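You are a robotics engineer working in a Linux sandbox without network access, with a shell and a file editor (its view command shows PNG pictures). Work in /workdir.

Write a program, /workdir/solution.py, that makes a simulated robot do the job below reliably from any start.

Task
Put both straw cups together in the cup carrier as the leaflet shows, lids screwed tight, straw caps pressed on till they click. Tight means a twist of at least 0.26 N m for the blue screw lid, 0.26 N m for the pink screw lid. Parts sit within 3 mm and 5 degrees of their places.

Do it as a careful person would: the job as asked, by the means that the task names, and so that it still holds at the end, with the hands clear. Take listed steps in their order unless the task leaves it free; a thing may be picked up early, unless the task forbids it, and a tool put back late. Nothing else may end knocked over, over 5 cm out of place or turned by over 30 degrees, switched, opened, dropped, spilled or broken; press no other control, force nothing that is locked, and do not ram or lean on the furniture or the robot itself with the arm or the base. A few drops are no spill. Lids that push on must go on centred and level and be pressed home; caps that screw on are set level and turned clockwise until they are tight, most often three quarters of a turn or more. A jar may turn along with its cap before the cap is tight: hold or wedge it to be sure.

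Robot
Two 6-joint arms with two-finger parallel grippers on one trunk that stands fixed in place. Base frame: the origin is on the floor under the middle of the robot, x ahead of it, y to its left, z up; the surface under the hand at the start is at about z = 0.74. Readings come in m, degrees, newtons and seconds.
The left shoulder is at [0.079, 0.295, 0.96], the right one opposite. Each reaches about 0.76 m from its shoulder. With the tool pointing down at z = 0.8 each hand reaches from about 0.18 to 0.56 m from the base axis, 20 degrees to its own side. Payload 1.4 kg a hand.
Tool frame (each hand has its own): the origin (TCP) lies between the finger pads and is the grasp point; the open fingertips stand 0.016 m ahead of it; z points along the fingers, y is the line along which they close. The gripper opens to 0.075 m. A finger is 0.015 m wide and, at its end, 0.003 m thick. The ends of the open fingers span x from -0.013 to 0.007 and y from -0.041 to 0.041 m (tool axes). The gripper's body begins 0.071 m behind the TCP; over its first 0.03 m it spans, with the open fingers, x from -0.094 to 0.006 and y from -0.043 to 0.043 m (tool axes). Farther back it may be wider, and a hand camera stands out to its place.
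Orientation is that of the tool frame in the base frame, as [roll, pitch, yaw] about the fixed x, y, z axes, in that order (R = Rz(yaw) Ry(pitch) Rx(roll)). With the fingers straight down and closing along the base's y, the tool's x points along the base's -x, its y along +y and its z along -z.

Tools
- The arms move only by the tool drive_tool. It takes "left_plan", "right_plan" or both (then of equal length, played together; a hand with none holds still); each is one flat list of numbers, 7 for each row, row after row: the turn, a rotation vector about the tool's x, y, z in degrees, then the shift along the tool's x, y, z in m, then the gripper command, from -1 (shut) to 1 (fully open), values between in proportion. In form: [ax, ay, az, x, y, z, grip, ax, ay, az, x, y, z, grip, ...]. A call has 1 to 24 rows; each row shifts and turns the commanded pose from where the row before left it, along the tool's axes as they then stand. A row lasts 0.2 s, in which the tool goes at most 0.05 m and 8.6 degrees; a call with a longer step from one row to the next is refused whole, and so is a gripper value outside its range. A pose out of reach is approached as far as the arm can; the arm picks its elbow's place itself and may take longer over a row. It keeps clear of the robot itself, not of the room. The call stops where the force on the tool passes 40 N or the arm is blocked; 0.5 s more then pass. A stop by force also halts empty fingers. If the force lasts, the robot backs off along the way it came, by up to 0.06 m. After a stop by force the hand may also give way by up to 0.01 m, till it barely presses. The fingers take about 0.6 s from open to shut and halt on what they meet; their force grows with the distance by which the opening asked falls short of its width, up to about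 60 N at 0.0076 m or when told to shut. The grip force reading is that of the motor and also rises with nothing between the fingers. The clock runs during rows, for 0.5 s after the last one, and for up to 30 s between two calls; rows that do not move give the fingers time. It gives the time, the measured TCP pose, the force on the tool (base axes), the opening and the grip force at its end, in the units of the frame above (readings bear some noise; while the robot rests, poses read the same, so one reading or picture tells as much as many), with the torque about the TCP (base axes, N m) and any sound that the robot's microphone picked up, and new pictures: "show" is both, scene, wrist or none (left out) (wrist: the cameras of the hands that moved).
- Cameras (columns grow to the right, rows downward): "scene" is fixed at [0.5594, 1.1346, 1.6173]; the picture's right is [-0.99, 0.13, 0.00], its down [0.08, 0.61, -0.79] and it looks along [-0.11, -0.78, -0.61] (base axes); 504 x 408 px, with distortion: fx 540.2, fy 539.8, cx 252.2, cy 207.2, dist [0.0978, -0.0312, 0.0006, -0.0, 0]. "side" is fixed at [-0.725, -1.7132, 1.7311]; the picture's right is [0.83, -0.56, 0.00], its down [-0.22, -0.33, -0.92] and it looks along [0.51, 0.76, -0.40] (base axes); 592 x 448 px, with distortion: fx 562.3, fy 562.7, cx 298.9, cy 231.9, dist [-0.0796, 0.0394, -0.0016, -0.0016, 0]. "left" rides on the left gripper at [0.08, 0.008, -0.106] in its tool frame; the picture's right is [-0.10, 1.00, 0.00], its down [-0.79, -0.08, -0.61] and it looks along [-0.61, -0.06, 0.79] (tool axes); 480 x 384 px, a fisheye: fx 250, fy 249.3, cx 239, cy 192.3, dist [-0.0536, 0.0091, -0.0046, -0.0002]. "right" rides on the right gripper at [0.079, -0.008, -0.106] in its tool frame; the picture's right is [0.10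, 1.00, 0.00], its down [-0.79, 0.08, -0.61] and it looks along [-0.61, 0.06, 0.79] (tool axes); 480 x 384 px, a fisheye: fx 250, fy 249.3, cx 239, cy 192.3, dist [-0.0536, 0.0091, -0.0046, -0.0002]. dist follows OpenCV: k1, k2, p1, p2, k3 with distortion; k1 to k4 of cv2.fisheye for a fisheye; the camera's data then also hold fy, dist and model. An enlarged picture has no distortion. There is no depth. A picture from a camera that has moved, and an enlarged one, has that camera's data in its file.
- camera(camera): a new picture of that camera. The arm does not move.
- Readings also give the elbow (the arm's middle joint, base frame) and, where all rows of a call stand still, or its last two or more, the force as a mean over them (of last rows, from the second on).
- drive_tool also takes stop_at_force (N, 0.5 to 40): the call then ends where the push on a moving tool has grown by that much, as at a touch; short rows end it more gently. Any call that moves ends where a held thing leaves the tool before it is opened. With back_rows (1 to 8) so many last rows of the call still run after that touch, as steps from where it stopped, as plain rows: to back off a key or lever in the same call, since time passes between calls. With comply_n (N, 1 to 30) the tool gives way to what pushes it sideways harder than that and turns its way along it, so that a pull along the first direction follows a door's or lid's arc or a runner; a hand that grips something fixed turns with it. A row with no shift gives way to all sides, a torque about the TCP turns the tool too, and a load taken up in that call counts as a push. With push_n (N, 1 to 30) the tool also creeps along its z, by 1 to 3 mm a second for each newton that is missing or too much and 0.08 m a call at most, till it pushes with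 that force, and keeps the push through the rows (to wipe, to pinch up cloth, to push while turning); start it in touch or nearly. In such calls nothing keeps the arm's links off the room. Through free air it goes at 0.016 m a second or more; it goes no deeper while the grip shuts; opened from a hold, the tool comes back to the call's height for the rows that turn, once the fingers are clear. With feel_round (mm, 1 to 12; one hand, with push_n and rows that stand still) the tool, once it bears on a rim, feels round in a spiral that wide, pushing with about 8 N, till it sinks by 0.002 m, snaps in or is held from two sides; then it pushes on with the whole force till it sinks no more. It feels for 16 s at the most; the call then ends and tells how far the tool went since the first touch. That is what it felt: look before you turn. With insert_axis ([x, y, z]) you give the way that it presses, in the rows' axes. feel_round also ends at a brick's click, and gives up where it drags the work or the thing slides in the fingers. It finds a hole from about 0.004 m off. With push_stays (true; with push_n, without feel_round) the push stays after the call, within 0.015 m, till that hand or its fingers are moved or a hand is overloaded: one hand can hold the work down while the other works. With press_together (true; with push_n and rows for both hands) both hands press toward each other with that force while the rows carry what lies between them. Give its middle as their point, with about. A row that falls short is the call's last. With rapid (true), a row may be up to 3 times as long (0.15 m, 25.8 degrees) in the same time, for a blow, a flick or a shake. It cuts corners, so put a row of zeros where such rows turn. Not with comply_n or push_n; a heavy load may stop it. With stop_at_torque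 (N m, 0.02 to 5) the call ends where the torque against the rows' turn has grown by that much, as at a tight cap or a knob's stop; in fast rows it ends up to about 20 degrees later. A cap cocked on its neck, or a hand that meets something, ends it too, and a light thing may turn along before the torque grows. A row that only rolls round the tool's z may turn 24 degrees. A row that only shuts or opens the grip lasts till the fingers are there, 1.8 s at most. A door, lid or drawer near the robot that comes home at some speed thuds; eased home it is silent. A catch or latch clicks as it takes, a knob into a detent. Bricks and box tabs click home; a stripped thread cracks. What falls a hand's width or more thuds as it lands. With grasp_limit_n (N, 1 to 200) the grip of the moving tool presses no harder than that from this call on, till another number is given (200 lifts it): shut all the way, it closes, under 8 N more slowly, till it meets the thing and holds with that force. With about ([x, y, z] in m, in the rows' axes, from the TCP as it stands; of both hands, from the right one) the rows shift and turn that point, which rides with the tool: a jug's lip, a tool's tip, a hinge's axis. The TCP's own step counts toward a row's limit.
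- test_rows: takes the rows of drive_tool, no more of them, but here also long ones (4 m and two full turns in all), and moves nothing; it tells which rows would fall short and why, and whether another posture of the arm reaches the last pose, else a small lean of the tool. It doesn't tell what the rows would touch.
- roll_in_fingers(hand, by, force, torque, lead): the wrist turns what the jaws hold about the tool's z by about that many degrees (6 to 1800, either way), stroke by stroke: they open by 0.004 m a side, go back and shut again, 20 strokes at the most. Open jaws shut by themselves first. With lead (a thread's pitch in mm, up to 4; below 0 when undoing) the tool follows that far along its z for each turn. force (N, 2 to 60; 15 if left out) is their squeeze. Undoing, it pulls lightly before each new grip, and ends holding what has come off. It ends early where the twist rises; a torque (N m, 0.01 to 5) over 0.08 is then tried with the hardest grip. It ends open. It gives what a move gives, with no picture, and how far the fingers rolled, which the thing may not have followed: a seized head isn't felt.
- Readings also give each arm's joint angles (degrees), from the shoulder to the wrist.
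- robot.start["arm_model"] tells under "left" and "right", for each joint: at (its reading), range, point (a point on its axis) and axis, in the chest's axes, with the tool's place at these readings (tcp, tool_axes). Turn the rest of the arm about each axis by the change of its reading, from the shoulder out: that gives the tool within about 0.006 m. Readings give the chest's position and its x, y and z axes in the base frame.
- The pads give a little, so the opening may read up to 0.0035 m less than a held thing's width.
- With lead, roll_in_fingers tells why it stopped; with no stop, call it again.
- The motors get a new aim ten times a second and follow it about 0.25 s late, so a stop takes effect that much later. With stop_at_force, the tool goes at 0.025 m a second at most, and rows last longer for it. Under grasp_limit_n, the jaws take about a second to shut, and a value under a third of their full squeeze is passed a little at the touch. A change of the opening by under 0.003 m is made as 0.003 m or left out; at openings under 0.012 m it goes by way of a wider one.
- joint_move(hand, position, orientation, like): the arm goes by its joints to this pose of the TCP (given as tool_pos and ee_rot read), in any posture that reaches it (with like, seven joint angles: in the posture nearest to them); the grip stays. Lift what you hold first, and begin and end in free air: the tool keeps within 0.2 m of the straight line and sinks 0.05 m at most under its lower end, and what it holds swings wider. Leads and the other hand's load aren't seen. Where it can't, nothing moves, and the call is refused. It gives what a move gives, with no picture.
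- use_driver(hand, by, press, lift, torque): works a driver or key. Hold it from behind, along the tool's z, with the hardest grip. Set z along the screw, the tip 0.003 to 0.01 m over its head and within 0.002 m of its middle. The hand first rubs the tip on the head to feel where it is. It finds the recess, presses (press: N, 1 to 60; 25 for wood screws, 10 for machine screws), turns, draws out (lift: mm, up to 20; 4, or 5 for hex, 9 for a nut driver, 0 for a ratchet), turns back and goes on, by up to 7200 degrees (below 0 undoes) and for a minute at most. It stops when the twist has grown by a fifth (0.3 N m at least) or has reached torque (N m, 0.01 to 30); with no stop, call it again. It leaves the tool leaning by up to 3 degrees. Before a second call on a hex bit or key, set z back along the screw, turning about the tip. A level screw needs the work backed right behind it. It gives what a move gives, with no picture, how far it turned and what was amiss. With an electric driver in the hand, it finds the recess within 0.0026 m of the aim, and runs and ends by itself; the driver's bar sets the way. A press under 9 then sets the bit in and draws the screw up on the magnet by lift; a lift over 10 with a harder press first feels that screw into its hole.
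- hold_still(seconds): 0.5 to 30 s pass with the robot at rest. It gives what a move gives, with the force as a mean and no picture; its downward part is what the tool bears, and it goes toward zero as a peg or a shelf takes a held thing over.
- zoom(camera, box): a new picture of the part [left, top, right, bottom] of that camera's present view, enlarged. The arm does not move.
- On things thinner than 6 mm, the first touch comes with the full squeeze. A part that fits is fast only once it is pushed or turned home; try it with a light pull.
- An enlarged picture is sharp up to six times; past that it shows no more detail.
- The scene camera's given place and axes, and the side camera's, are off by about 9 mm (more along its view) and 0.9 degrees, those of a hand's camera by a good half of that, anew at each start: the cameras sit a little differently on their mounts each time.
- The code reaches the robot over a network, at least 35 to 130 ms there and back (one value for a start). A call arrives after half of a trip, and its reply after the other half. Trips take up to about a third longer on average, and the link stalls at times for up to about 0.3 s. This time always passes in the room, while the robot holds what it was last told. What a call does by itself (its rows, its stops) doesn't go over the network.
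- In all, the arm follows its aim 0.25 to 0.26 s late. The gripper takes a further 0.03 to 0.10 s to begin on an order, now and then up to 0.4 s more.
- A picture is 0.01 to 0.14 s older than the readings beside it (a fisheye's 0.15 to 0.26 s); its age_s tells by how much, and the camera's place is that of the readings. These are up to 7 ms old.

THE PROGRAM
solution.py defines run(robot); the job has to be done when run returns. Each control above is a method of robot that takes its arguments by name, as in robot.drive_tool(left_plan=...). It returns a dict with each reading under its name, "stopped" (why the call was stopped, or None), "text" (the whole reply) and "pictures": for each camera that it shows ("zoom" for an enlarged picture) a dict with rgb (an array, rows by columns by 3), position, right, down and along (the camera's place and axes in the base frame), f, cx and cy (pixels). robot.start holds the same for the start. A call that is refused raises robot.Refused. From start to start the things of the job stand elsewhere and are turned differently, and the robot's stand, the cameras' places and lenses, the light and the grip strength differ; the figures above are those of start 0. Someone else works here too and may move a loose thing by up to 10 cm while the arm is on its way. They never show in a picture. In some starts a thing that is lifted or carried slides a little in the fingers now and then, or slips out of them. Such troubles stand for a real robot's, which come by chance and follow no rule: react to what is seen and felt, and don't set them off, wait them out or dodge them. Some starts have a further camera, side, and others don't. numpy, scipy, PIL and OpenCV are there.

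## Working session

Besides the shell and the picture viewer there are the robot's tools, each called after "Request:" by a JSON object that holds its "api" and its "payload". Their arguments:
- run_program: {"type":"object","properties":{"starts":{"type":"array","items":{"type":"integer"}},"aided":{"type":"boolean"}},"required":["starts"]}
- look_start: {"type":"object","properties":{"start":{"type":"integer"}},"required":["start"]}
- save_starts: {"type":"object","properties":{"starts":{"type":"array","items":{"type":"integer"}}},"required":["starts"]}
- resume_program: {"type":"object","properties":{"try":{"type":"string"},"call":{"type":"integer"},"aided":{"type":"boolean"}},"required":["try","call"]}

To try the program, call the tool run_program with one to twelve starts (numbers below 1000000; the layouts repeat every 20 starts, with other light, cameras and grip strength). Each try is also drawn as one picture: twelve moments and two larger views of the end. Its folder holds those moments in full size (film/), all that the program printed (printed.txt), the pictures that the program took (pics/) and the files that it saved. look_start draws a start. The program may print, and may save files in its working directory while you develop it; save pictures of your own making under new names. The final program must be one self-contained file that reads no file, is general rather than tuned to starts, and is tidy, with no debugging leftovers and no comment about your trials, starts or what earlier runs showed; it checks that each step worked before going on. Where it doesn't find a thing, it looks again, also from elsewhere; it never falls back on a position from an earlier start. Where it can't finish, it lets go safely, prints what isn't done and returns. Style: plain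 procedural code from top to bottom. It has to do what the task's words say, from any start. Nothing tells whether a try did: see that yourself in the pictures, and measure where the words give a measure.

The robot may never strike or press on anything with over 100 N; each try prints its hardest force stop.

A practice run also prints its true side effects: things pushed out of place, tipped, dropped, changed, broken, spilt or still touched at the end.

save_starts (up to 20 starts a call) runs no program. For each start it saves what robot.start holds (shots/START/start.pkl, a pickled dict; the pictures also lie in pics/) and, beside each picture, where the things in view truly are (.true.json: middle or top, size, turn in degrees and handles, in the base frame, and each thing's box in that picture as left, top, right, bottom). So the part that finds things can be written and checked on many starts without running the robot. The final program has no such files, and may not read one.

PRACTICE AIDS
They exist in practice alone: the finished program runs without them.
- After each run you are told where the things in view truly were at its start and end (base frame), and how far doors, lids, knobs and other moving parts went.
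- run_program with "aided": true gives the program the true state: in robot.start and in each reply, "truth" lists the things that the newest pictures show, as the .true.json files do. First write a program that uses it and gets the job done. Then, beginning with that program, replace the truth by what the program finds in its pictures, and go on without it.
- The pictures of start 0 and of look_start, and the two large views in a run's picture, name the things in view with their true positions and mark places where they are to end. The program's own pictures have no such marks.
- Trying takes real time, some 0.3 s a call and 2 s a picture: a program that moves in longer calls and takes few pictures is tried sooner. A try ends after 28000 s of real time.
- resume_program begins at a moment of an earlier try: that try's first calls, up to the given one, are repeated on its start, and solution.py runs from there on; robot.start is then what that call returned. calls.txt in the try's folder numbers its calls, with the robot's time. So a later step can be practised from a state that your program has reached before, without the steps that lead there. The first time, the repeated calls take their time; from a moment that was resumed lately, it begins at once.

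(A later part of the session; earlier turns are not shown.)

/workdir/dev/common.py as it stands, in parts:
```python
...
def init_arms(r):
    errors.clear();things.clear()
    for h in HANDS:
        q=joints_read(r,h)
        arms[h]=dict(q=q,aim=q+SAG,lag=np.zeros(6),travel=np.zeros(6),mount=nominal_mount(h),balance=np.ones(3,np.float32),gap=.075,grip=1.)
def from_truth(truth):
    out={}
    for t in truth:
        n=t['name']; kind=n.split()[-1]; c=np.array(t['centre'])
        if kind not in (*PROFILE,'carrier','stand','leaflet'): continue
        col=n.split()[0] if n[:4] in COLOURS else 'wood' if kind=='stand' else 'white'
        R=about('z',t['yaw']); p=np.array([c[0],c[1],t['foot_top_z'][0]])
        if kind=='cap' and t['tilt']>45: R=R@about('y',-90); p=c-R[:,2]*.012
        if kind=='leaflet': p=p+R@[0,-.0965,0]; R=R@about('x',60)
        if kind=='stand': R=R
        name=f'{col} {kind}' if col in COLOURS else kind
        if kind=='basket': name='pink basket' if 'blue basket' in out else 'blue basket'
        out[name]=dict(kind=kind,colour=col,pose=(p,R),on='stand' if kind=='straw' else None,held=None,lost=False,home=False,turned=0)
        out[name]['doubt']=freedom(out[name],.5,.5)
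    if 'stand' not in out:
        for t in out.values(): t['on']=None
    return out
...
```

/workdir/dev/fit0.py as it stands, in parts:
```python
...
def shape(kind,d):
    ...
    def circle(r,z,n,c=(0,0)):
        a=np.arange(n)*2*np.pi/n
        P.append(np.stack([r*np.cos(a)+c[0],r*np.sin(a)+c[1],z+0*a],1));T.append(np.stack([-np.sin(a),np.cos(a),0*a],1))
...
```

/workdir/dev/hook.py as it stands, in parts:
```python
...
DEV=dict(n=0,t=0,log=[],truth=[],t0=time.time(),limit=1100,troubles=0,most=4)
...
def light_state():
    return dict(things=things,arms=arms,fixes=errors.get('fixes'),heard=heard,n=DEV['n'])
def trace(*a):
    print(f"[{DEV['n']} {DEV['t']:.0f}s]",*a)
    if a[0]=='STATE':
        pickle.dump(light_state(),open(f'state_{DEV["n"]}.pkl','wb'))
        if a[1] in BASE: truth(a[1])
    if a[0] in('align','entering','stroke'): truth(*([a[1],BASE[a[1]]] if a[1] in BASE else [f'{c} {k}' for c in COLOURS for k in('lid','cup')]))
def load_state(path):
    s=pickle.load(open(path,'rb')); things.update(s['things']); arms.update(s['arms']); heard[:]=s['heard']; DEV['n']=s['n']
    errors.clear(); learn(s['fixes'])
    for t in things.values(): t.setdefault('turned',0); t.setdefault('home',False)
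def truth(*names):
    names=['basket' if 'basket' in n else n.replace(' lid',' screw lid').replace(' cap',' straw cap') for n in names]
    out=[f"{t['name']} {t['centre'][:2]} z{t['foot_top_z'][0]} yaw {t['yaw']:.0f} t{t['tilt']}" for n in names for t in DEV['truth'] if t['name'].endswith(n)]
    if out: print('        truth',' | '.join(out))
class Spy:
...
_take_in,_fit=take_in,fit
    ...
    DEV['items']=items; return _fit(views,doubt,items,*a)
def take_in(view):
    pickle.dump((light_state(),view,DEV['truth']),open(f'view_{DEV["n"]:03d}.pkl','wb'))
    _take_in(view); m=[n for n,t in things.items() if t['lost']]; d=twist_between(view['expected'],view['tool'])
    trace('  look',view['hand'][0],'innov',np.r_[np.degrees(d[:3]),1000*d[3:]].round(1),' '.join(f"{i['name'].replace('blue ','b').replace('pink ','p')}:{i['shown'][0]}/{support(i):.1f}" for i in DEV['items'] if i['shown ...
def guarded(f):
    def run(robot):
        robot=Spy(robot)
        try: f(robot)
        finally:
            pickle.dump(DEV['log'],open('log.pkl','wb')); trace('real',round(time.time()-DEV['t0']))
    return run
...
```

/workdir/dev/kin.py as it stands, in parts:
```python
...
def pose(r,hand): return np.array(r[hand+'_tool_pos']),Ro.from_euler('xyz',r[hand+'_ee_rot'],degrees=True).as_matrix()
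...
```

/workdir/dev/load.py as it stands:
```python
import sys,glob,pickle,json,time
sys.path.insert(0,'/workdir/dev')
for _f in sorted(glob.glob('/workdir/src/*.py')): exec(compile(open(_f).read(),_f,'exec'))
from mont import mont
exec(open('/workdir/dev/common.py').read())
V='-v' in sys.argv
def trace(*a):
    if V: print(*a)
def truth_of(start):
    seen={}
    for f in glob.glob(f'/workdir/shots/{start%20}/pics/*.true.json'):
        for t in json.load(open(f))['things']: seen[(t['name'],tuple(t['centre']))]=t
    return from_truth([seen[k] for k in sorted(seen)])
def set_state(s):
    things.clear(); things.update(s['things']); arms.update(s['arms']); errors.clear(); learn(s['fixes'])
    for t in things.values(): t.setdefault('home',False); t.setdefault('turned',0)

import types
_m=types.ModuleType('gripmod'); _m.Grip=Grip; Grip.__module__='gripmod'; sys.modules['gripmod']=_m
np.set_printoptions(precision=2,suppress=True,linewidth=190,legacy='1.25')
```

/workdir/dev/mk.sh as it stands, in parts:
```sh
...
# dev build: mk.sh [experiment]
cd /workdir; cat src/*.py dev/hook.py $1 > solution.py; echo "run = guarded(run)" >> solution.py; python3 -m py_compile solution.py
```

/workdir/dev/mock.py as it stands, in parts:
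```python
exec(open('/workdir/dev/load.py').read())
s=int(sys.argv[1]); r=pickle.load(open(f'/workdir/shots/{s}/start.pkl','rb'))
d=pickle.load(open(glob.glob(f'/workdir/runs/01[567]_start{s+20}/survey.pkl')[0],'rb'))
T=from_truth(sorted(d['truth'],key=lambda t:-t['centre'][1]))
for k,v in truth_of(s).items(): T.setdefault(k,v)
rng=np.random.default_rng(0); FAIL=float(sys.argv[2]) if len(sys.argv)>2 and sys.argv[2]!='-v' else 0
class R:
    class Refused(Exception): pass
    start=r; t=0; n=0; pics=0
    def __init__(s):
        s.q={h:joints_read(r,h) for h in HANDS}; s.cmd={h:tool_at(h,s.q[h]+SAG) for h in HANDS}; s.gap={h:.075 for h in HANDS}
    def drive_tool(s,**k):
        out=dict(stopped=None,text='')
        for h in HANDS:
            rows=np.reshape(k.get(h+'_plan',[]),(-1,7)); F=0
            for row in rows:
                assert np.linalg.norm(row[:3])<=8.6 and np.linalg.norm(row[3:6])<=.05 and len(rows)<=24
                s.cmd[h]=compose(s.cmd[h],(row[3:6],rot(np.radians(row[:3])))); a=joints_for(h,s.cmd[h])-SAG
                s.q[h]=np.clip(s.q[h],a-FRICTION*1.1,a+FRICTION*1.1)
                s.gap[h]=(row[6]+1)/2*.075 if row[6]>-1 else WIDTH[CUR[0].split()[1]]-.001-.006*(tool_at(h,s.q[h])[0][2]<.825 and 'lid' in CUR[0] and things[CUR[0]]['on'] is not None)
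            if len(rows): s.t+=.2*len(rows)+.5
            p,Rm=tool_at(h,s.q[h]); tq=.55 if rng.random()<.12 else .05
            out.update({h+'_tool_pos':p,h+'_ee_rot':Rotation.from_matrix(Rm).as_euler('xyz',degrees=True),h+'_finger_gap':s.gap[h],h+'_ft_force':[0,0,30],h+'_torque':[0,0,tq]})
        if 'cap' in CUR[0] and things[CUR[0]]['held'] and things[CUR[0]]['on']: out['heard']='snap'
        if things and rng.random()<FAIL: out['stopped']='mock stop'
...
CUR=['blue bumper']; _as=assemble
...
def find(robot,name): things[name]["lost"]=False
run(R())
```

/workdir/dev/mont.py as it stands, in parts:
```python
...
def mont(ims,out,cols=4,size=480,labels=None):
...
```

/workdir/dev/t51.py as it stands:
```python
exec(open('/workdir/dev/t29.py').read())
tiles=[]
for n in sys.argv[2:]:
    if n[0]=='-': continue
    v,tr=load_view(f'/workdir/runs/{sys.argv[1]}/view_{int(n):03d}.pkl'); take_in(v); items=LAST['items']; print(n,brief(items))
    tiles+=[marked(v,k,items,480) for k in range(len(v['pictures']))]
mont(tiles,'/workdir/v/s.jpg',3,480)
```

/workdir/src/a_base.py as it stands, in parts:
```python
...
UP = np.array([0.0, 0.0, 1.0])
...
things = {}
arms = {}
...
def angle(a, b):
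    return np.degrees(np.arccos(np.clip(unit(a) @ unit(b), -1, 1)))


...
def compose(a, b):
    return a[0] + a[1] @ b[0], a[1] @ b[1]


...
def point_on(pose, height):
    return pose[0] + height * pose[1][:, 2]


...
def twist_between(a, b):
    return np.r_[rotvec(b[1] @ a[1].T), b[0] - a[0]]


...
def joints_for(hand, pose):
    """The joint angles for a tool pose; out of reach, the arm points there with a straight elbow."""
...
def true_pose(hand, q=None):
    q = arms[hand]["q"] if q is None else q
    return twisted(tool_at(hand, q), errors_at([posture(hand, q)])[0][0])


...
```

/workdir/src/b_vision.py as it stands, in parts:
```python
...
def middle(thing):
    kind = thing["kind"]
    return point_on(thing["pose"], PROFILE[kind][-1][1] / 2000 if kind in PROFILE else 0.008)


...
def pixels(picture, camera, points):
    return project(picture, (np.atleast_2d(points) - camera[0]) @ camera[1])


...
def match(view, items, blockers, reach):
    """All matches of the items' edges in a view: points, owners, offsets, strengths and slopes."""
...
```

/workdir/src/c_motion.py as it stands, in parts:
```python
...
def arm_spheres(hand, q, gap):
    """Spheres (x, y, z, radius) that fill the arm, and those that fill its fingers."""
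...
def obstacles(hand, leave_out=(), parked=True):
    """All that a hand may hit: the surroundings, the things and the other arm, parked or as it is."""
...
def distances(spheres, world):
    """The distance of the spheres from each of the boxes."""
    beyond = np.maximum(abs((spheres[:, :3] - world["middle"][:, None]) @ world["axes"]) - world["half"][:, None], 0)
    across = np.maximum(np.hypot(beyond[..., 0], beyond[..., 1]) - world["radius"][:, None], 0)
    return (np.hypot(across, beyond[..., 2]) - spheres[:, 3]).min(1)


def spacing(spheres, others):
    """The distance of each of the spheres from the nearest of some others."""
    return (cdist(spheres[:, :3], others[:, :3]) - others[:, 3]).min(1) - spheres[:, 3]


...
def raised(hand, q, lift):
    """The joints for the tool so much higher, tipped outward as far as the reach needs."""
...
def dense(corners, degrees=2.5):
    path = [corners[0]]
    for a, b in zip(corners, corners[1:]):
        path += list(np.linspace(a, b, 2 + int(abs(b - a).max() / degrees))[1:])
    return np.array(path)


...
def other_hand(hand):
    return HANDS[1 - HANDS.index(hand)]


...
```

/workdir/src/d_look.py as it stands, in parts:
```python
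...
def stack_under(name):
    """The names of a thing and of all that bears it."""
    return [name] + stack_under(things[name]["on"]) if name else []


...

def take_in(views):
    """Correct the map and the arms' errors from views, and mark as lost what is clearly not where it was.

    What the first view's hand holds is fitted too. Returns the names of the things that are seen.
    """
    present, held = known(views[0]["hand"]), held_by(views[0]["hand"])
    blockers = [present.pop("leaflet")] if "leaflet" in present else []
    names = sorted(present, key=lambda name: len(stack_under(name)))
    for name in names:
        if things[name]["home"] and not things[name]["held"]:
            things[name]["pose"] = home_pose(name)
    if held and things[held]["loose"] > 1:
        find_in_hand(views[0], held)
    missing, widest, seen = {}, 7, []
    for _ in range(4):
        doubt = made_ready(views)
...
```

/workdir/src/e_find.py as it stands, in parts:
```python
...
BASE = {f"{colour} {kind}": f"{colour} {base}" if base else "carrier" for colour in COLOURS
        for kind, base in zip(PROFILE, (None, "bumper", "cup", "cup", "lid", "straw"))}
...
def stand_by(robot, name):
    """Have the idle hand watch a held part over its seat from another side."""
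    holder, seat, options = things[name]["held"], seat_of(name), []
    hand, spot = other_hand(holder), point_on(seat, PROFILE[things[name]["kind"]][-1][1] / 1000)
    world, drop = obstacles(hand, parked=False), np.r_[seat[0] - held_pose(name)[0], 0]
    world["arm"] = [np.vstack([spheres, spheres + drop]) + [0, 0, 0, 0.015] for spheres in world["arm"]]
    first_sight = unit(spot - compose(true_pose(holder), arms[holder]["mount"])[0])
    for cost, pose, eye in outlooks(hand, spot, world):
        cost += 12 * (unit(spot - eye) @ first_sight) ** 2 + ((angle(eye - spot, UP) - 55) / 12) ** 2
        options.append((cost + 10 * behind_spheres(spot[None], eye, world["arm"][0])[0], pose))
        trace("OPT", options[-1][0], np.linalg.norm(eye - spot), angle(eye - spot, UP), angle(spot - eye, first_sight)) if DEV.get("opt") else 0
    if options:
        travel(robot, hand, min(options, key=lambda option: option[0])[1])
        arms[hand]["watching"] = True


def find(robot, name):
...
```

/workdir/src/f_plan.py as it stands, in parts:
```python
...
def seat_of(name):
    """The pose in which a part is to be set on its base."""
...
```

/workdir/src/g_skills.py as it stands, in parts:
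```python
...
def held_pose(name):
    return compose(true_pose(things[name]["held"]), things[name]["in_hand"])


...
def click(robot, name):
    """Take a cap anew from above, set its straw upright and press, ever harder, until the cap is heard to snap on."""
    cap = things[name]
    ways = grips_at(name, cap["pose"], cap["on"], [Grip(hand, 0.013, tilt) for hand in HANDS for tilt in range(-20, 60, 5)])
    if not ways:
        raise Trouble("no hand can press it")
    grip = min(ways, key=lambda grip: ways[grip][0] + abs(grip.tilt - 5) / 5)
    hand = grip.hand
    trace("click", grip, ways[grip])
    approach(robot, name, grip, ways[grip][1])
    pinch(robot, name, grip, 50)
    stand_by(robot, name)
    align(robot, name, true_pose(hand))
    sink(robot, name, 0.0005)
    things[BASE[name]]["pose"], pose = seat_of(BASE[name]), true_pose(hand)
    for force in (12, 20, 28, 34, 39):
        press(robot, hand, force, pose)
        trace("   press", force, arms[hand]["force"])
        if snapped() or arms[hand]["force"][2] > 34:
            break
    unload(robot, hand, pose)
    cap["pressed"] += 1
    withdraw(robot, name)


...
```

```bash
cd /workdir; python3 - <<'E'
def sub(path, old, new):
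    s=open(path).read(); assert old in s,(path,old); open(path,'w').write(s.replace(old,new))
sub('src/e_find.py','''        trace("OPT", options[-1][0], np.linalg.norm(eye - spot), angle(eye - spot, UP), angle(spot - eye, first_sight)) if DEV.get("opt") else 0
''','')
sub('src/e_find.py','''        arms[hand]["watching"] = True
''','''        arms[hand]["watching"] = True
    trace("stand by", hand, len(options), *[(round(min(o[0] for o in options), 1), round(np.linalg.norm(e - spot), 2), round(angle(e - spot, UP)), round(angle(spot - e, first_sight))) for e in [compose(true_pose(hand), arms[hand]["mount"])[0]] if options])
''')
sub('dev/hook.py',"""t.setdefault('turned',0); t.setdefault('home',False)""","""t.setdefault('turned',0); t.setdefault('home',False); t.setdefault('pressed',0)
    for a in arms.values(): a.setdefault('watching',False)""")
s=open('dev/hook.py').read()
i=s.index('def take_in(view)'); j=s.index('def guarded')
s=s[:i]+'''def take_in(views):
    pickle.dump((light_state(),views,DEV['truth']),open(f'view_{DEV["n"]:03d}.pkl','wb'))
    seen=_take_in(views); m=[n for n,t in things.items() if t['lost']]
    for k,view in enumerate(views):
        d=twist_between(view['expected'],view['tool'])
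        trace('  look',view['hand'][0],'innov',np.r_[np.degrees(d[:3]),1000*d[3:]].round(1),' '.join(f"{i['name'].replace('blue ','b').replace('pink ','p')}:{i['shown'][k]}/{i['fitting'][k]/i['shown'][k]:.1f}" for i in DEV['items'] if len(i['shown'])>k and i['shown'][k]>=10),'LOST %s'%m if m else '')
    return seen
'''+s[j:]
s=s.replace("""    if a[0] in('align','entering','stroke'): truth(*([a[1],BASE[a[1]]] if a[1] in BASE""","""    if a[0] in('align','entering','stroke'): truth(*(stack_under(BASE[a[1]])[:2][::-1]+[a[1]] if a[1] in BASE""")
open('dev/hook.py','w').write(s)
sub('dev/load.py',"""t.setdefault('turned',0)
""","""t.setdefault('turned',0); t.setdefault('pressed',0)
    for a in arms.values(): a.setdefault('watching',False)
""")
sub('dev/common.py',"gap=.075,grip=1.)","gap=.075,grip=1.,watching=False)")
sub('dev/common.py',"home=False,turned=0)","home=False,turned=0,pressed=0)")
open('dev/t29.py','w').write('''exec(open('/workdir/dev/load.py').read())
_fit=fit; LAST={}
def fit(views,doubt,items,*a):
    r=_fit(views,doubt,items,*a); LAST['items']=items
    if V and len(items)>1:
        print('   fit',a[0],*[(lambda d:np.r_[np.degrees(d[:3]),1000*d[3:]].round(1))(twist_between(v['expected'],v['tool'])) for v in views],brief(items))
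    return r
def brief(items): return ' '.join(f"{i['name'].replace('blue ','b').replace('pink ','p')}:"+','.join(f"{f}/{s}" for f,s in zip(i['fitting'],i['shown'])) for i in items if i['shown'].sum()>=15)
def load_view(path):
    st,v,tr=pickle.load(open(path,'rb')); set_state(st)
    v=v if isinstance(v,list) else [v]
    for x in v: x.setdefault('other',np.zeros((0,4)))
    return v,tr
def view_files(run_,a=0,b=99999):
    fs=[(int(f.split('_')[-1][:-4]),f) for f in glob.glob(f'/workdir/runs/{run_}/view_*.pkl')]
    return [(n,f) for n,f in sorted(fs) if a<=n<=b]
def marked(v,k,items,size=480,crop=None):
    pic=v['pictures'][k]; cam=compose(v['tool'],v['mount'])
    P,own,off,st,sl=match(dict(v,pictures=[pic]),items,[],2)
    h,w=pic['rgb'].shape[:2]; c,r=crop or (np.array([w,h])/2,max(h,w)/2); sc=size/2/r
    M=np.array([[sc,0,size/2-c[0]*sc],[0,sc,size/2-c[1]*sc]]); im=cv2.warpAffine(pic['rgb'][:,:,::-1].copy(),M,(size,size),flags=cv2.INTER_CUBIC)
    for u,o,g in zip(pixels(pic,cam,P),off,st): cv2.circle(im,tuple(np.round((M@[*u,1])*16).astype(int)),18,(0,255,0) if g>0 and abs(o)<1 else (255,0,0),-1,cv2.LINE_AA,4)
    return im
''')
open('dev/t51.py','w').write('''exec(open('/workdir/dev/t29.py').read())
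tiles=[]
for n in sys.argv[2:]:
    if n[0]=='-': continue
    vs,tr=load_view(f'/workdir/runs/{sys.argv[1]}/view_{int(n.rstrip("zw")):03d}.pkl'); take_in(vs); items=LAST['items']; print(n,brief(items))
    tiles+=[marked(v,k,items,480) for v in vs for k in range(len(v['pictures'])) if not(n[-1]=='z' and k==0) and not(n[-1]=='w' and k>0)]
mont(tiles,'/workdir/v/s.jpg',min(len(tiles),2 if len(tiles)==4 else 3),480)
''')
open('dev/t49.py','w').write('''exec(open('/workdir/dev/t29.py').read())
# map (as stored after the view) relative to the lid, against the truth
run_=sys.argv[1]; a=int(sys.argv[2]); b=int(sys.argv[3]); c=sys.argv[4]
for n,f in view_files(run_,a,b):
    vs,tr=load_view(f); take_in(vs); T={t['name']:t for t in tr}; v=vs[0]
    l=T.get(c+' screw lid')
    if not l: continue
    L=np.array(l['centre']); M=middle(things[c+' lid']); out=[]
    for k,tn in(('straw',' straw'),('cap',' straw cap')):
        t=things[c+' '+k]; r=T.get(c+tn); pose=held_pose(c+' '+k) if t['held'] else t['pose']
        if r and np.linalg.norm((pose[0]-M)[:2])<.05:
            e=1000*(middle(dict(t,pose=pose))-M-(r['centre']-L))
            out+=[k,'err',e.round(1),'lean',np.degrees(pose[1][:2,2]).round(1),'t',r['tilt'],(1000*point_on(t['in_hand'],t['pivot'])).round(1) if t['held'] else '']
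    if out: print(n,''.join(v['hand'][0] for v in vs),*out,brief([i for i in LAST['items'] if i['name'] in(c+' cap',c+' straw',c+' lid')]))
''')
sub('dev/mock.py',"run(R())","""def trace(*a):
    if V or a[0]=='stand by': print('     ',*a)
run(R())""")
E
export OMP_NUM_THREADS=1 OPENBLAS_NUM_THREADS=1
(for s in 0 1 2 3 4 5 6 7 8 9; do echo L$s; python3 dev/mock.py $s 2>&1 | grep -v " True "; done > /tmp/m1.txt &  for s in 10 11 12 13 14 15 16 17 18 19; do echo L$s; python3 dev/mock.py $s 2>&1 | grep -v " True "; done > /tmp/m2.txt; wait); cat /tmp/m1.txt /tmp/m2.txt | sed 's/ *stand by//' | tr '\n' ' ' | sed 's/L\([0-9]\)/\nL\1/g' | cut -c1-420
```

```text
L0  right 2 (14.3, 0.3, 58, 82)  left 3 (14.4, 0.3, 58, 78)  right 1 (14.0, 0.29, 58, 104)  left 2 (13.6, 0.29, 58, 86)  left 1 (15.9, 0.29, 58, 61)  left 2 (13.6, 0.29, 58, 86)  left 1 (15.9, 0.29, 58, 61)  left 2 (13.6, 0.29, 58, 86)  left 1 (15.9, 0.29, 58, 61)  left 2 (13.6, 0.29, 58, 86)  left 1 (15.9, 0.29, 58, 61)  left 2 (13.6, 0.29, 58, 86)  left 1 (15.9, 0.29, 58, 61)  left 2 (13.6, 0.29, 58, 86)  left 1 (1
L1  right 2 (14.4, 0.3, 58, 95)  left 2 (14.0, 0.31, 58, 87)  right 5 (14.4, 0.29, 58, 71)  right 1 (14.1, 0.29, 58, 73)  right 1 (14.3, 0.29, 58, 72)  right 1 (14.1, 0.29, 58, 73)  right 1 (14.3, 0.29, 58, 72)  right 1 (14.1, 0.29, 58, 73)  right 1 (14.3, 0.29, 58, 72)  right 1 (14.1, 0.29, 58, 73)  right 1 (14.3, 0.29, 58, 72)  right 1 (14.1, 0.29, 58, 73)  right 1 (14.3, 0.29, 58, 72)  right 1 (14.1, 0.29, 58, 73)
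L2  left 2 (14.3, 0.31, 58, 86)  left 2 (14.4, 0.31, 58, 81)  right 2 (12.9, 0.29, 58, 95)  left 2 (13.7, 0.29, 58, 86)  left 1 (15.4, 0.29, 58, 64)  left 2 (13.7, 0.29, 58, 85)  left 1 (15.4, 0.29, 58, 64)  left 2 (13.7, 0.29, 58, 85)  left 1 (15.4, 0.29, 58, 64)  left 2 (13.7, 0.29, 58, 85)  left 1 (15.4, 0.29, 58, 64)  left 2 (13.7, 0.29, 58, 85)  left 1 (15.4, 0.29, 58, 64)  left 2 (13.7, 0.29, 58, 85)  left 1 (1
L3 blue lid: there is no room for both hands blue lid: there is no room for both hands blue lid: there is no room for both hands blue lid: there is no room for both hands blue lid: there is no room for both hands blue lid: there is no room for both hands blue lid: there is no room for both hands blue lid: there is no room for both hands blue lid: there is no room for both hands blue lid: there is no room for both han
L4  left 3 (14.6, 0.31, 58, 82)  left 1 (16.3, 0.3, 58, 64)  right 3 (14.0, 0.29, 58, 106)  left 1 (13.8, 0.29, 58, 77)  left 4 (15.5, 0.29, 58, 108)  left 1 (14.6, 0.29, 58, 70) Both cups are together. 
L5  left 2 (14.8, 0.31, 58, 76)  left 2 (18.1, 0.3, 58, 53)  right 1 (13.9, 0.29, 58, 103)  left 2 (13.6, 0.29, 58, 84)  left 1 (16.0, 0.29, 58, 60)  left 2 (13.6, 0.29, 58, 84)  left 1 (16.0, 0.29, 58, 60)  left 2 (13.6, 0.29, 58, 84)  left 1 (16.0, 0.29, 58, 60)  left 2 (13.6, 0.29, 58, 84)  left 1 (16.0, 0.29, 58, 60)  left 2 (13.6, 0.29, 58, 84)  left 1 (16.0, 0.29, 58, 60)  left 2 (13.6, 0.29, 58, 84)  left 1 (1
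L6  left 2 (14.6, 0.31, 58, 81)  left 2 (14.6, 0.31, 58, 83)  right 1 (19.0, 0.29, 58, 49) blue cap: no free way for the left hand  left 1 (15.1, 0.29, 58, 66)  left 1 (15.3, 0.29, 58, 65)  left 1 (15.1, 0.29, 58, 67)  left 1 (15.3, 0.29, 58, 65)  left 1 (15.1, 0.29, 58, 67)  left 1 (15.3, 0.29, 58, 65)  left 1 (15.1, 0.29, 58, 67)  left 1 (15.3, 0.29, 58, 65)  left 1 (15.1, 0.29, 58, 67)  left 1 (15.3, 0.29, 58, 65)
L7  right 2 (14.3, 0.3, 58, 85)  left 2 (14.5, 0.31, 58, 83)  right 1 (19.5, 0.29, 58, 45) blue cap: no free way for the left hand blue cap: no free way for the left hand blue cap: no free way for the left hand blue cap: no free way for the left hand blue cap: no free way for the left hand blue cap: no free way for the left hand blue cap: no free way for the left hand blue cap: no free way for the left hand blue cap:
L8  right 3 (14.4, 0.3, 58, 90)  right 2 (14.1, 0.31, 58, 89)  right 2 (14.0, 0.29, 58, 106)  left 2 (14.0, 0.29, 58, 74)  left 2 (14.2, 0.29, 58, 73)  left 2 (14.1, 0.29, 58, 74)  left 2 (14.2, 0.29, 58, 73)  left 2 (14.0, 0.29, 58, 74)  left 2 (14.2, 0.29, 58, 73)  left 2 (14.0, 0.29, 58, 74)  left 2 (14.2, 0.29, 58, 73)  left 2 (14.0, 0.29, 58, 74)  left 2 (14.2, 0.29, 58, 73)  left 2 (14.0, 0.29, 58, 74)  left 2 
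L9  left 2 (14.3, 0.31, 58, 90)  left 2 (14.3, 0.31, 58, 82)  left 0  left 1 (15.0, 0.29, 58, 67)  left 1 (15.2, 0.29, 58, 66)  left 1 (15.0, 0.29, 58, 67)  left 2 (13.0, 0.29, 58, 90)  left 1 (15.8, 0.29, 58, 61)  left 1 (16.0, 0.29, 58, 60)  left 1 (15.8, 0.29, 58, 61)  left 1 (16.0, 0.29, 58, 60)  left 1 (15.8, 0.29, 58, 61)  left 1 (16.0, 0.29, 58, 60)  left 1 (15.8, 0.29, 58, 61)  left 1 (16.0, 0.29, 58, 60)  le
L10  right 2 (15.5, 0.31, 58, 76)  left 2 (14.1, 0.31, 58, 83)  right 1 (16.4, 0.29, 58, 110)  right 2 (15.6, 0.29, 58, 78)  right 2 (16.0, 0.29, 58, 74)  right 2 (15.6, 0.29, 58, 78)  right 2 (16.0, 0.29, 58, 74)  right 2 (15.6, 0.29, 58, 78)  right 2 (16.0, 0.29, 58, 74)  right 2 (15.6, 0.29, 58, 78)  right 2 (16.0, 0.29, 58, 74)  right 2 (15.6, 0.29, 58, 78)  right 2 (16.0, 0.29, 58, 74)  right 2 (15.6, 0.29, 58, 
L11  left 2 (14.3, 0.31, 58, 97)  left 1 (14.4, 0.31, 58, 79)  right 3 (13.2, 0.29, 58, 97)  right 1 (14.4, 0.29, 58, 70)  right 1 (14.6, 0.29, 58, 69)  right 1 (14.3, 0.29, 58, 71)  right 1 (14.6, 0.29, 58, 69)  right 1 (14.3, 0.29, 58, 71)  right 1 (14.6, 0.29, 58, 69)  right 1 (14.3, 0.29, 58, 71)  right 1 (14.6, 0.29, 58, 69)  right 1 (14.3, 0.29, 58, 71)  right 1 (14.6, 0.29, 58, 69)  right 1 (14.3, 0.29, 58, 71
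L12  left 2 (14.9, 0.31, 58, 77)  left 2 (15.3, 0.31, 58, 73)  right 1 (19.0, 0.29, 58, 48) blue cap: no free way for the left hand  left 1 (15.0, 0.29, 58, 67)  right 1 (15.2, 0.29, 58, 107)  left 2 (14.0, 0.29, 58, 82) Both cups are together. 
L13  right 2 (14.1, 0.3, 58, 91)  left 1 (15.2, 0.31, 58, 75)  right 2 (13.3, 0.29, 58, 80)  left 2 (13.6, 0.29, 58, 85)  left 1 (16.0, 0.29, 58, 60)  left 2 (13.6, 0.29, 58, 85)  left 1 (16.0, 0.29, 58, 60)  left 2 (13.6, 0.29, 58, 85)  left 1 (16.0, 0.29, 58, 60)  left 2 (13.6, 0.29, 58, 85)  left 1 (16.0, 0.29, 58, 60)  left 2 (13.6, 0.29, 58, 85)  left 1 (16.0, 0.29, 58, 60)  left 2 (13.6, 0.29, 58, 85)  left 1 (
L14  left 2 (14.5, 0.31, 58, 79)  left 2 (15.6, 0.31, 58, 73)  right 1 (15.0, 0.29, 58, 112)  left 2 (13.5, 0.29, 58, 86)  left 1 (16.2, 0.29, 58, 59)  left 2 (13.5, 0.29, 58, 86)  left 1 (16.2, 0.29, 58, 59)  left 2 (13.5, 0.29, 58, 86)  left 1 (16.2, 0.29, 58, 59)  left 2 (13.5, 0.29, 58, 86)  left 1 (16.2, 0.29, 58, 59)  left 2 (13.5, 0.29, 58, 86)  left 1 (16.2, 0.29, 58, 59)  left 2 (13.5, 0.29, 58, 86)  left 1 
L15 blue lid: no free way for the left hand blue lid: no free way for the left hand blue lid: no free way for the left hand blue lid: no free way for the left hand blue lid: no free way for the left hand blue lid: no free way for the left hand blue lid: no free way for the left hand blue lid: no free way for the left hand blue lid: no free way for the left hand blue lid: no free way for the left hand blue lid: no fre
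L16  left 2 (14.2, 0.31, 58, 84)  left 2 (14.6, 0.31, 58, 79)  left 3 (13.1, 0.29, 58, 98)  right 2 (13.4, 0.29, 58, 86)  right 2 (13.5, 0.29, 58, 83)  right 2 (13.4, 0.29, 58, 86)  right 2 (13.5, 0.29, 58, 83)  right 2 (13.4, 0.29, 58, 86)  right 2 (13.5, 0.29, 58, 83)  right 2 (13.4, 0.29, 58, 86)  right 2 (13.5, 0.29, 58, 83)  right 2 (13.4, 0.29, 58, 86)  right 2 (13.5, 0.29, 58, 83)  right 2 (13.4, 0.29, 58, 86)
L17  left 2 (14.2, 0.3, 58, 88)  left 2 (14.5, 0.31, 58, 80)  right 3 (13.2, 0.29, 58, 96)  right 1 (14.3, 0.29, 58, 71)  right 1 (14.5, 0.29, 58, 70)  right 1 (14.3, 0.29, 58, 71)  right 1 (14.5, 0.29, 58, 70)  right 1 (14.3, 0.29, 58, 71)  right 1 (14.5, 0.29, 58, 70)  right 1 (14.3, 0.29, 58, 71)  right 1 (14.5, 0.29, 58, 70)  right 1 (14.3, 0.29, 58, 71)  right 1 (14.5, 0.29, 58, 70)  right 1 (14.3, 0.29, 58, 71)
L18  left 2 (14.2, 0.31, 58, 82)  left 2 (14.6, 0.31, 58, 78)  right 3 (14.6, 0.29, 58, 72)  right 2 (13.5, 0.29, 58, 85)  right 2 (13.6, 0.29, 58, 83)  right 2 (13.5, 0.29, 58, 85)  right 2 (13.6, 0.29, 58, 83)  right 2 (13.5, 0.29, 58, 85)  right 2 (13.6, 0.29, 58, 83)  right 2 (13.5, 0.29, 58, 85)  right 2 (13.6, 0.29, 58, 83)  right 2 (13.5, 0.29, 58, 85)  right 2 (13.6, 0.29, 58, 83)  right 2 (13.5, 0.29, 58, 85
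L19  left 2 (14.2, 0.31, 58, 84)  left 2 (14.6, 0.31, 58, 79)  right 1 (14.5, 0.29, 58, 108)  right 2 (13.4, 0.29, 58, 86)  right 1 (13.5, 0.29, 58, 83)  right 2 (13.4, 0.29, 58, 86)  right 1 (13.5, 0.29, 58, 83)  right 2 (13.4, 0.29, 58, 86)  right 1 (13.5, 0.29, 58, 83)  right 2 (13.4, 0.29, 58, 86)  right 1 (13.5, 0.29, 58, 83)  right 2 (13.4, 0.29, 58, 86)  right 1 (13.5, 0.29, 58, 83)  right 2 (13.4, 0.29, 58, 8
```

```bash
cd /workdir; export OMP_NUM_THREADS=1 OPENBLAS_NUM_THREADS=1; (python3 dev/mock.py 0 -v > /tmp/v0.txt 2>&1 & python3 dev/mock.py 15 -v > /tmp/v15.txt 2>&1; wait); grep -n "blue cap" /tmp/v0.txt | head -30 | cut -c1-200; echo; grep -v "align\|nudge\|entering\|down" /tmp/v15.txt | cut -c1-220 | sed -n 15,50p
```

```text
137:      plan blue cap 9.9 Grip(hand='left', height=0.011, tilt=-100, skew=0) -180 [0.34 0.11 0.75]
138:      STATE blue cap False
139:      plan blue cap 3.1 Grip(hand='left', height=0.011, tilt=55, skew=0) 0 None
141:      align blue cap [ 0.1   1.   16.97] 0.2 in hand [-0.45  0.    9.63]
142:      align blue cap [-0.05  0.08  4.51] 0.0 in hand [-0.45  0.    9.63]
143:      entering blue cap [-0.5   0.57 -6.  ] [ 0  0 30]
144:      down blue cap [ 0.03 -0.   -1.  ] [ 0  0 30]
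145:      STATE blue cap False
146:      settled? blue cap [0. 0. 0.] 0.0 0.0
149:      align blue cap [ 0.04  0.28 -1.  ] 0.0 in hand [0.02 0.   9.04]
150:      align blue cap [-0.07  0.22  4.11] 0.0 in hand [0.02 0.   9.04]
152:      STATE blue cap False
153:      settled? blue cap [0.49 0.53 5.11] 0.0 0.0
154:      plan blue cap 0.0 Grip(hand='right', height=0.011, tilt=10, skew=0) 30 None
156:      align blue cap [-1.36 -0.48 15.01] 0.1 in hand [-0.02 -0.    8.94]
157:      align blue cap [-0.23  0.13  4.74] 0.0 in hand [-0.02 -0.    8.94]
158:      entering blue cap [-0.99 -0.28 -6.  ] [ 0  0 30]
159:      down blue cap [-0.14  0.18 -1.26] [ 0  0 30]
160:      STATE blue cap False
161:      settled? blue cap [0. 0. 0.] 0.0 0.0
164:      align blue cap [ 0.04  0.28 -1.  ] 0.0 in hand [ 0.3  -0.    9.89]
165:      align blue cap [-0.06  0.22  4.82] 0.1 in hand [ 0.3  -0.    9.89]
167:      STATE blue cap False
168:      settled? blue cap [0.58 0.57 5.82] 0.1 0.1
169:      plan blue cap 0.0 Grip(hand='right', height=0.011, tilt=10, skew=0) 30 None
171:      align blue cap [-1.36 -0.48 14.9 ] 0.1 in hand [0.12 0.   9.37]
172:      align blue cap [-0.23  0.13  4.69] 0.0 in hand [0.12 0.   9.37]
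173:      entering blue cap [-0.99 -0.28 -6.  ] [ 0  0 30]
174:      down blue cap [-0.11  0.2  -1.03] [ 0  0 30]
175:      STATE blue cap False

      STATE blue cup True
blue cup True 55s 37 41
      plan pink cup 0.7 Grip(hand='right', height=0.066, tilt=30, skew=0) 15 None
      STATE pink cup False
      settled? pink cup [0. 0. 0.] 0.0 0.0
      STATE pink cup True
pink cup True 79s 50 56
      plan blue basket 2.1 Grip(hand='left', height=0.075, tilt=45, skew=0) -15 None
      STATE blue basket False
      settled? blue basket [0. 0. 0.] 0.0 0.0
      STATE blue basket True
blue basket True 105s 63 71
      plan pink basket 6.1 Grip(hand='left', height=0.075, tilt=60, skew=0) -45 None
      STATE pink basket False
      settled? pink basket [0. 0. 0.] 0.0 0.0
      STATE pink basket True
pink basket True 125s 75 86
      plan blue lid 2.5 Grip(hand='left', height=0.012, tilt=10, skew=0) 0 None
      STATE blue lid False
      settled? blue lid [0.  0.  4.5] 0.0 0.0
      screw Grip(hand='left', height=0.012, tilt=10, skew=0) 440 220
         turned [ 0  0 30] [0.   0.   0.05]
      stroke 220 [0.42 0.07 0.83]
         turned [ 0  0 30] [0.   0.   0.05]
      stroke 440 [0.42 0.07 0.83]
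         turned [ 0  0 30] [0.   0.   0.05]
      stroke 580 [0.42 0.07 0.83]
      STATE blue lid False
      settled? blue lid [0. 0. 0.] 0.0 0.0
      tightening (0.010137792969277108, 0.011730652335681917, Grip(hand='right', height=-0.031, tilt=-45, skew=0), 290, Grip(hand='left', height=0.012, tilt=55, skew=0), 340)
blue lid: no free way for the left hand
      settled? blue lid [0. 0. 0.] 0.0 0.0
      tightening (0.010137792969277108, 0.011730652335681917, Grip(hand='right', height=-0.031, tilt=-45, skew=0), 290, Grip(hand='left', height=0.012, tilt=55, skew=0), 340)
blue lid: no free way for the left hand
      settled? blue lid [0. 0. 0.] 0.0 0.0
      tightening (0.010137792969277108, 0.011730652335681917, Grip(hand='right', height=-0.031, tilt=-45, skew=0), 290, Grip(hand='left', height=0.012, tilt=55, skew=0), 340)
```

```bash
cd /workdir; python3 - <<'E'
def sub(path, old, new):
    s=open(path).read(); assert old in s,(path,old); open(path,'w').write(s.replace(old,new))
sub('src/g_skills.py','''    things[BASE[name]]["pose"], pose = seat_of(BASE[name]), true_pose(hand)
''','''    things[BASE[name]]["pose"] = seat_of(BASE[name])
    cap["pose"], pose = seat_of(name), true_pose(hand)
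''')
sub('dev/mock.py',"run(R())","""_route=route
def route(hand,goal):
    try: return _route(hand,goal)
    except Trouble:
        if '-r' not in sys.argv: raise
        start,end,gap=joints_for(hand,true_pose(hand)),joints_for(hand,goal),arms[hand]['gap']; world=obstacles(hand,parked=False)
        print('ROUTE',hand,CUR,start.round(),end.round(),'other',arms[other_hand(hand)]['q'].round(),arms[other_hand(hand)]['watching'])
        for a,b in((0,0),(.08,.08),(.19,.19),(0,.13)):
            path=dense([start,raised(hand,start,a),raised(hand,end,b),end])
            out=[]
            for q in path[::2]:
                body,fing=arm_spheres(hand,q,gap); own=np.vstack([body,fing]); d=distances(own,world)
                s=spacing(own,np.vstack(world['arm']))
                out.append(f"{1000*d.min():.0f}{world['names'][d.argmin()][:1]}{world['names'][d.argmin()][5:7]}/{1000*s.min():.0f}({s.argmin()})")
            print(a,b,' '.join(out))
        sys.exit()
run(R())""")
sub('dev/mock.py',"sys.argv[2]!='-v'","sys.argv[2][0]!='-'")
E
export OMP_NUM_THREADS=1 OPENBLAS_NUM_THREADS=1; for s in 15 7; do python3 dev/mock.py $s -r 2>&1 | tail -6 | cut -c1-700 & done; wait
```

```text
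pink basket True 125s 75 86
ROUTE left ['blue lid'] [ 40.  -5. 100.  70.  -0.  -0.] [-37.   9. 134. -16.  14.  10.] other [  28.   59.   76.   37.   44. -102.] False
0 0 124/390(85) 127/382(85) 136/363(85) 150/343(85) 147/322(85) 140/299(85) 134/276(85) 130/251(85) 127/225(85) 125/199(85) 122pba/171(85) 103pba/144(85) 85pba/116(85) 72pba/87(86) 64pba/59(87) 40bli/31(87) 24bli/6(84) 16bli/-8(84) 20bli/9(84)
0.08 0.08 124/390(85) 143/397(85) 161/404(85) 180/410(85) 197/417(81) 200/398(81) 206/377(85) 215/354(85) 210/330(85) 202/304(85) 194/277(85) 188/249(85) 182/220(85) 175/190(81) 161pba/159(81) 147pba/129(81) 137pba/98(81) 121bli/65(57) 106bli/31(57) 98bli/-1(57) 97bli/-1(58) 80bli/-4(60) 62bli/-2(68) 45bli/1(76) 28bli/6(80)
0.19 0.19 124/390(85) 151/400(85) 177/410(85) 204/420(85) 230/431(85) 256/442(81) 281/453(81) 287/463(0) 287/447(81) 288/428(81) 288/407(57) 282/384(57) 276/360(57) 270/333(57) 265/306(57) 259/277(57) 253/248(57) 246/218(57) 238/189(57) 228/160(57) 218/134(57) 205/111(57) 191/97(57) 177/83(57) 162/63(57) 149/43(57) 133bli/24(57) 113bli/7(57) 93bli/-2(57) 74bli/-3(64) 55bli/-3(72) 37bli/2(80) 20bli/9(84)
0 0.13 124/390(85) 129/381(85) 143/361(85) 160/340(85) 169/318(85) 166/295(85) 164/270(85) 163/245(85) 163/219(85) 162/193(85) 155pba/166(81) 148pba/139(81) 146pba/110(57) 144bli/79(57) 138bli/51(57) 139bli/33(57) 135/36(57) 123/17(57) 105bli/1(57) 85bli/-5(60) 66bli/-4(68) 47bli/-0(76) 29bli/5(80)
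      stand by right 1 (19.5, 0.29, 58, 45)
ROUTE left ['blue cap'] [-68.  43.  79.  69.  54. -76.] [ 40.  -5. 100.  70.  -0.  -0.] other [ 20.  -6. 100.  58.  37.  49.] True
0 0 15bca/17(5) 13bca/6(5) 16bca/-8(7) 24bca/-3(7) 30bca/29(7) 45bca/52(7) 70bca/86(7) 93bca/124(7) 119bca/162(7) 147bca/199(7) 176bca/236(7) 205bca/272(7) 218/308(7) 210/336(4) 201/360(3) 192/381(3) 184/398(2) 175/412(2) 168/422(1) 158/427(0) 148/430(0) 140/430(0) 133/430(0) 131/429(0)
0.08 0.08 15bca/17(5) 50bca/9(19) 89bca/-8(15) 92bca/-28(7) 98bca/-24(7) 104bca/16(7) 111bca/49(7) 123bca/79(7) 140bca/112(7) 161bca/148(7) 185bca/185(7) 210bca/221(7) 236bca/258(7) 256/293(7) 250/325(6) 244/353(6) 237/379(3) 231/397(2) 226/410(2) 221/421(1) 217/426(0) 212/429(0) 207/430(0) 204/430(0) 202/429(0) 185/429(0) 167/429(0) 149/429(0) 131/429(0)
0.19 0.19 15bca/17(5) 55bca/1(19) 101bca/-16(15) 147bca/-16(11) 194bca/-14(11) 194bca/7(11) 199bca/28(7) 206bca/55(7) 215bca/88(7) 227bca/122(7) 242bca/157(7) 260bca/192(7) 280bca/224(8) 288/252(8) 290/280(8) 291/308(8) 292/335(8) 292/362(8) 293/388(8) 293/412(8) 293/423(1) 293/429(0) 292/430(0) 291/430(0) 290/429(0) 288/426(0) 287/422(0) 285/423(0) 260/424(0) 234/425(0) 209/426(0) 183/427(0) 157/428(0) 131/429(0)
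0 0.13 15bca/17(5) 16bca/5(5) 26bca/-18(7) 40bca/-11(7) 49bca/24(7) 66bca/50(7) 88bca/85(7) 115bca/123(7) 145bca/161(7) 177bca/200(7) 209bca/238(7) 242bca/274(7) 265/309(6) 262/340(6) 258/368(6) 255/390(3) 252/406(2) 250/418(1) 248/426(0) 248/429(0) 247/429(0) 247/429(0) 248/426(0) 238/424(0) 215/425(0) 191/426(0) 167/427(0) 143/428(0)
```

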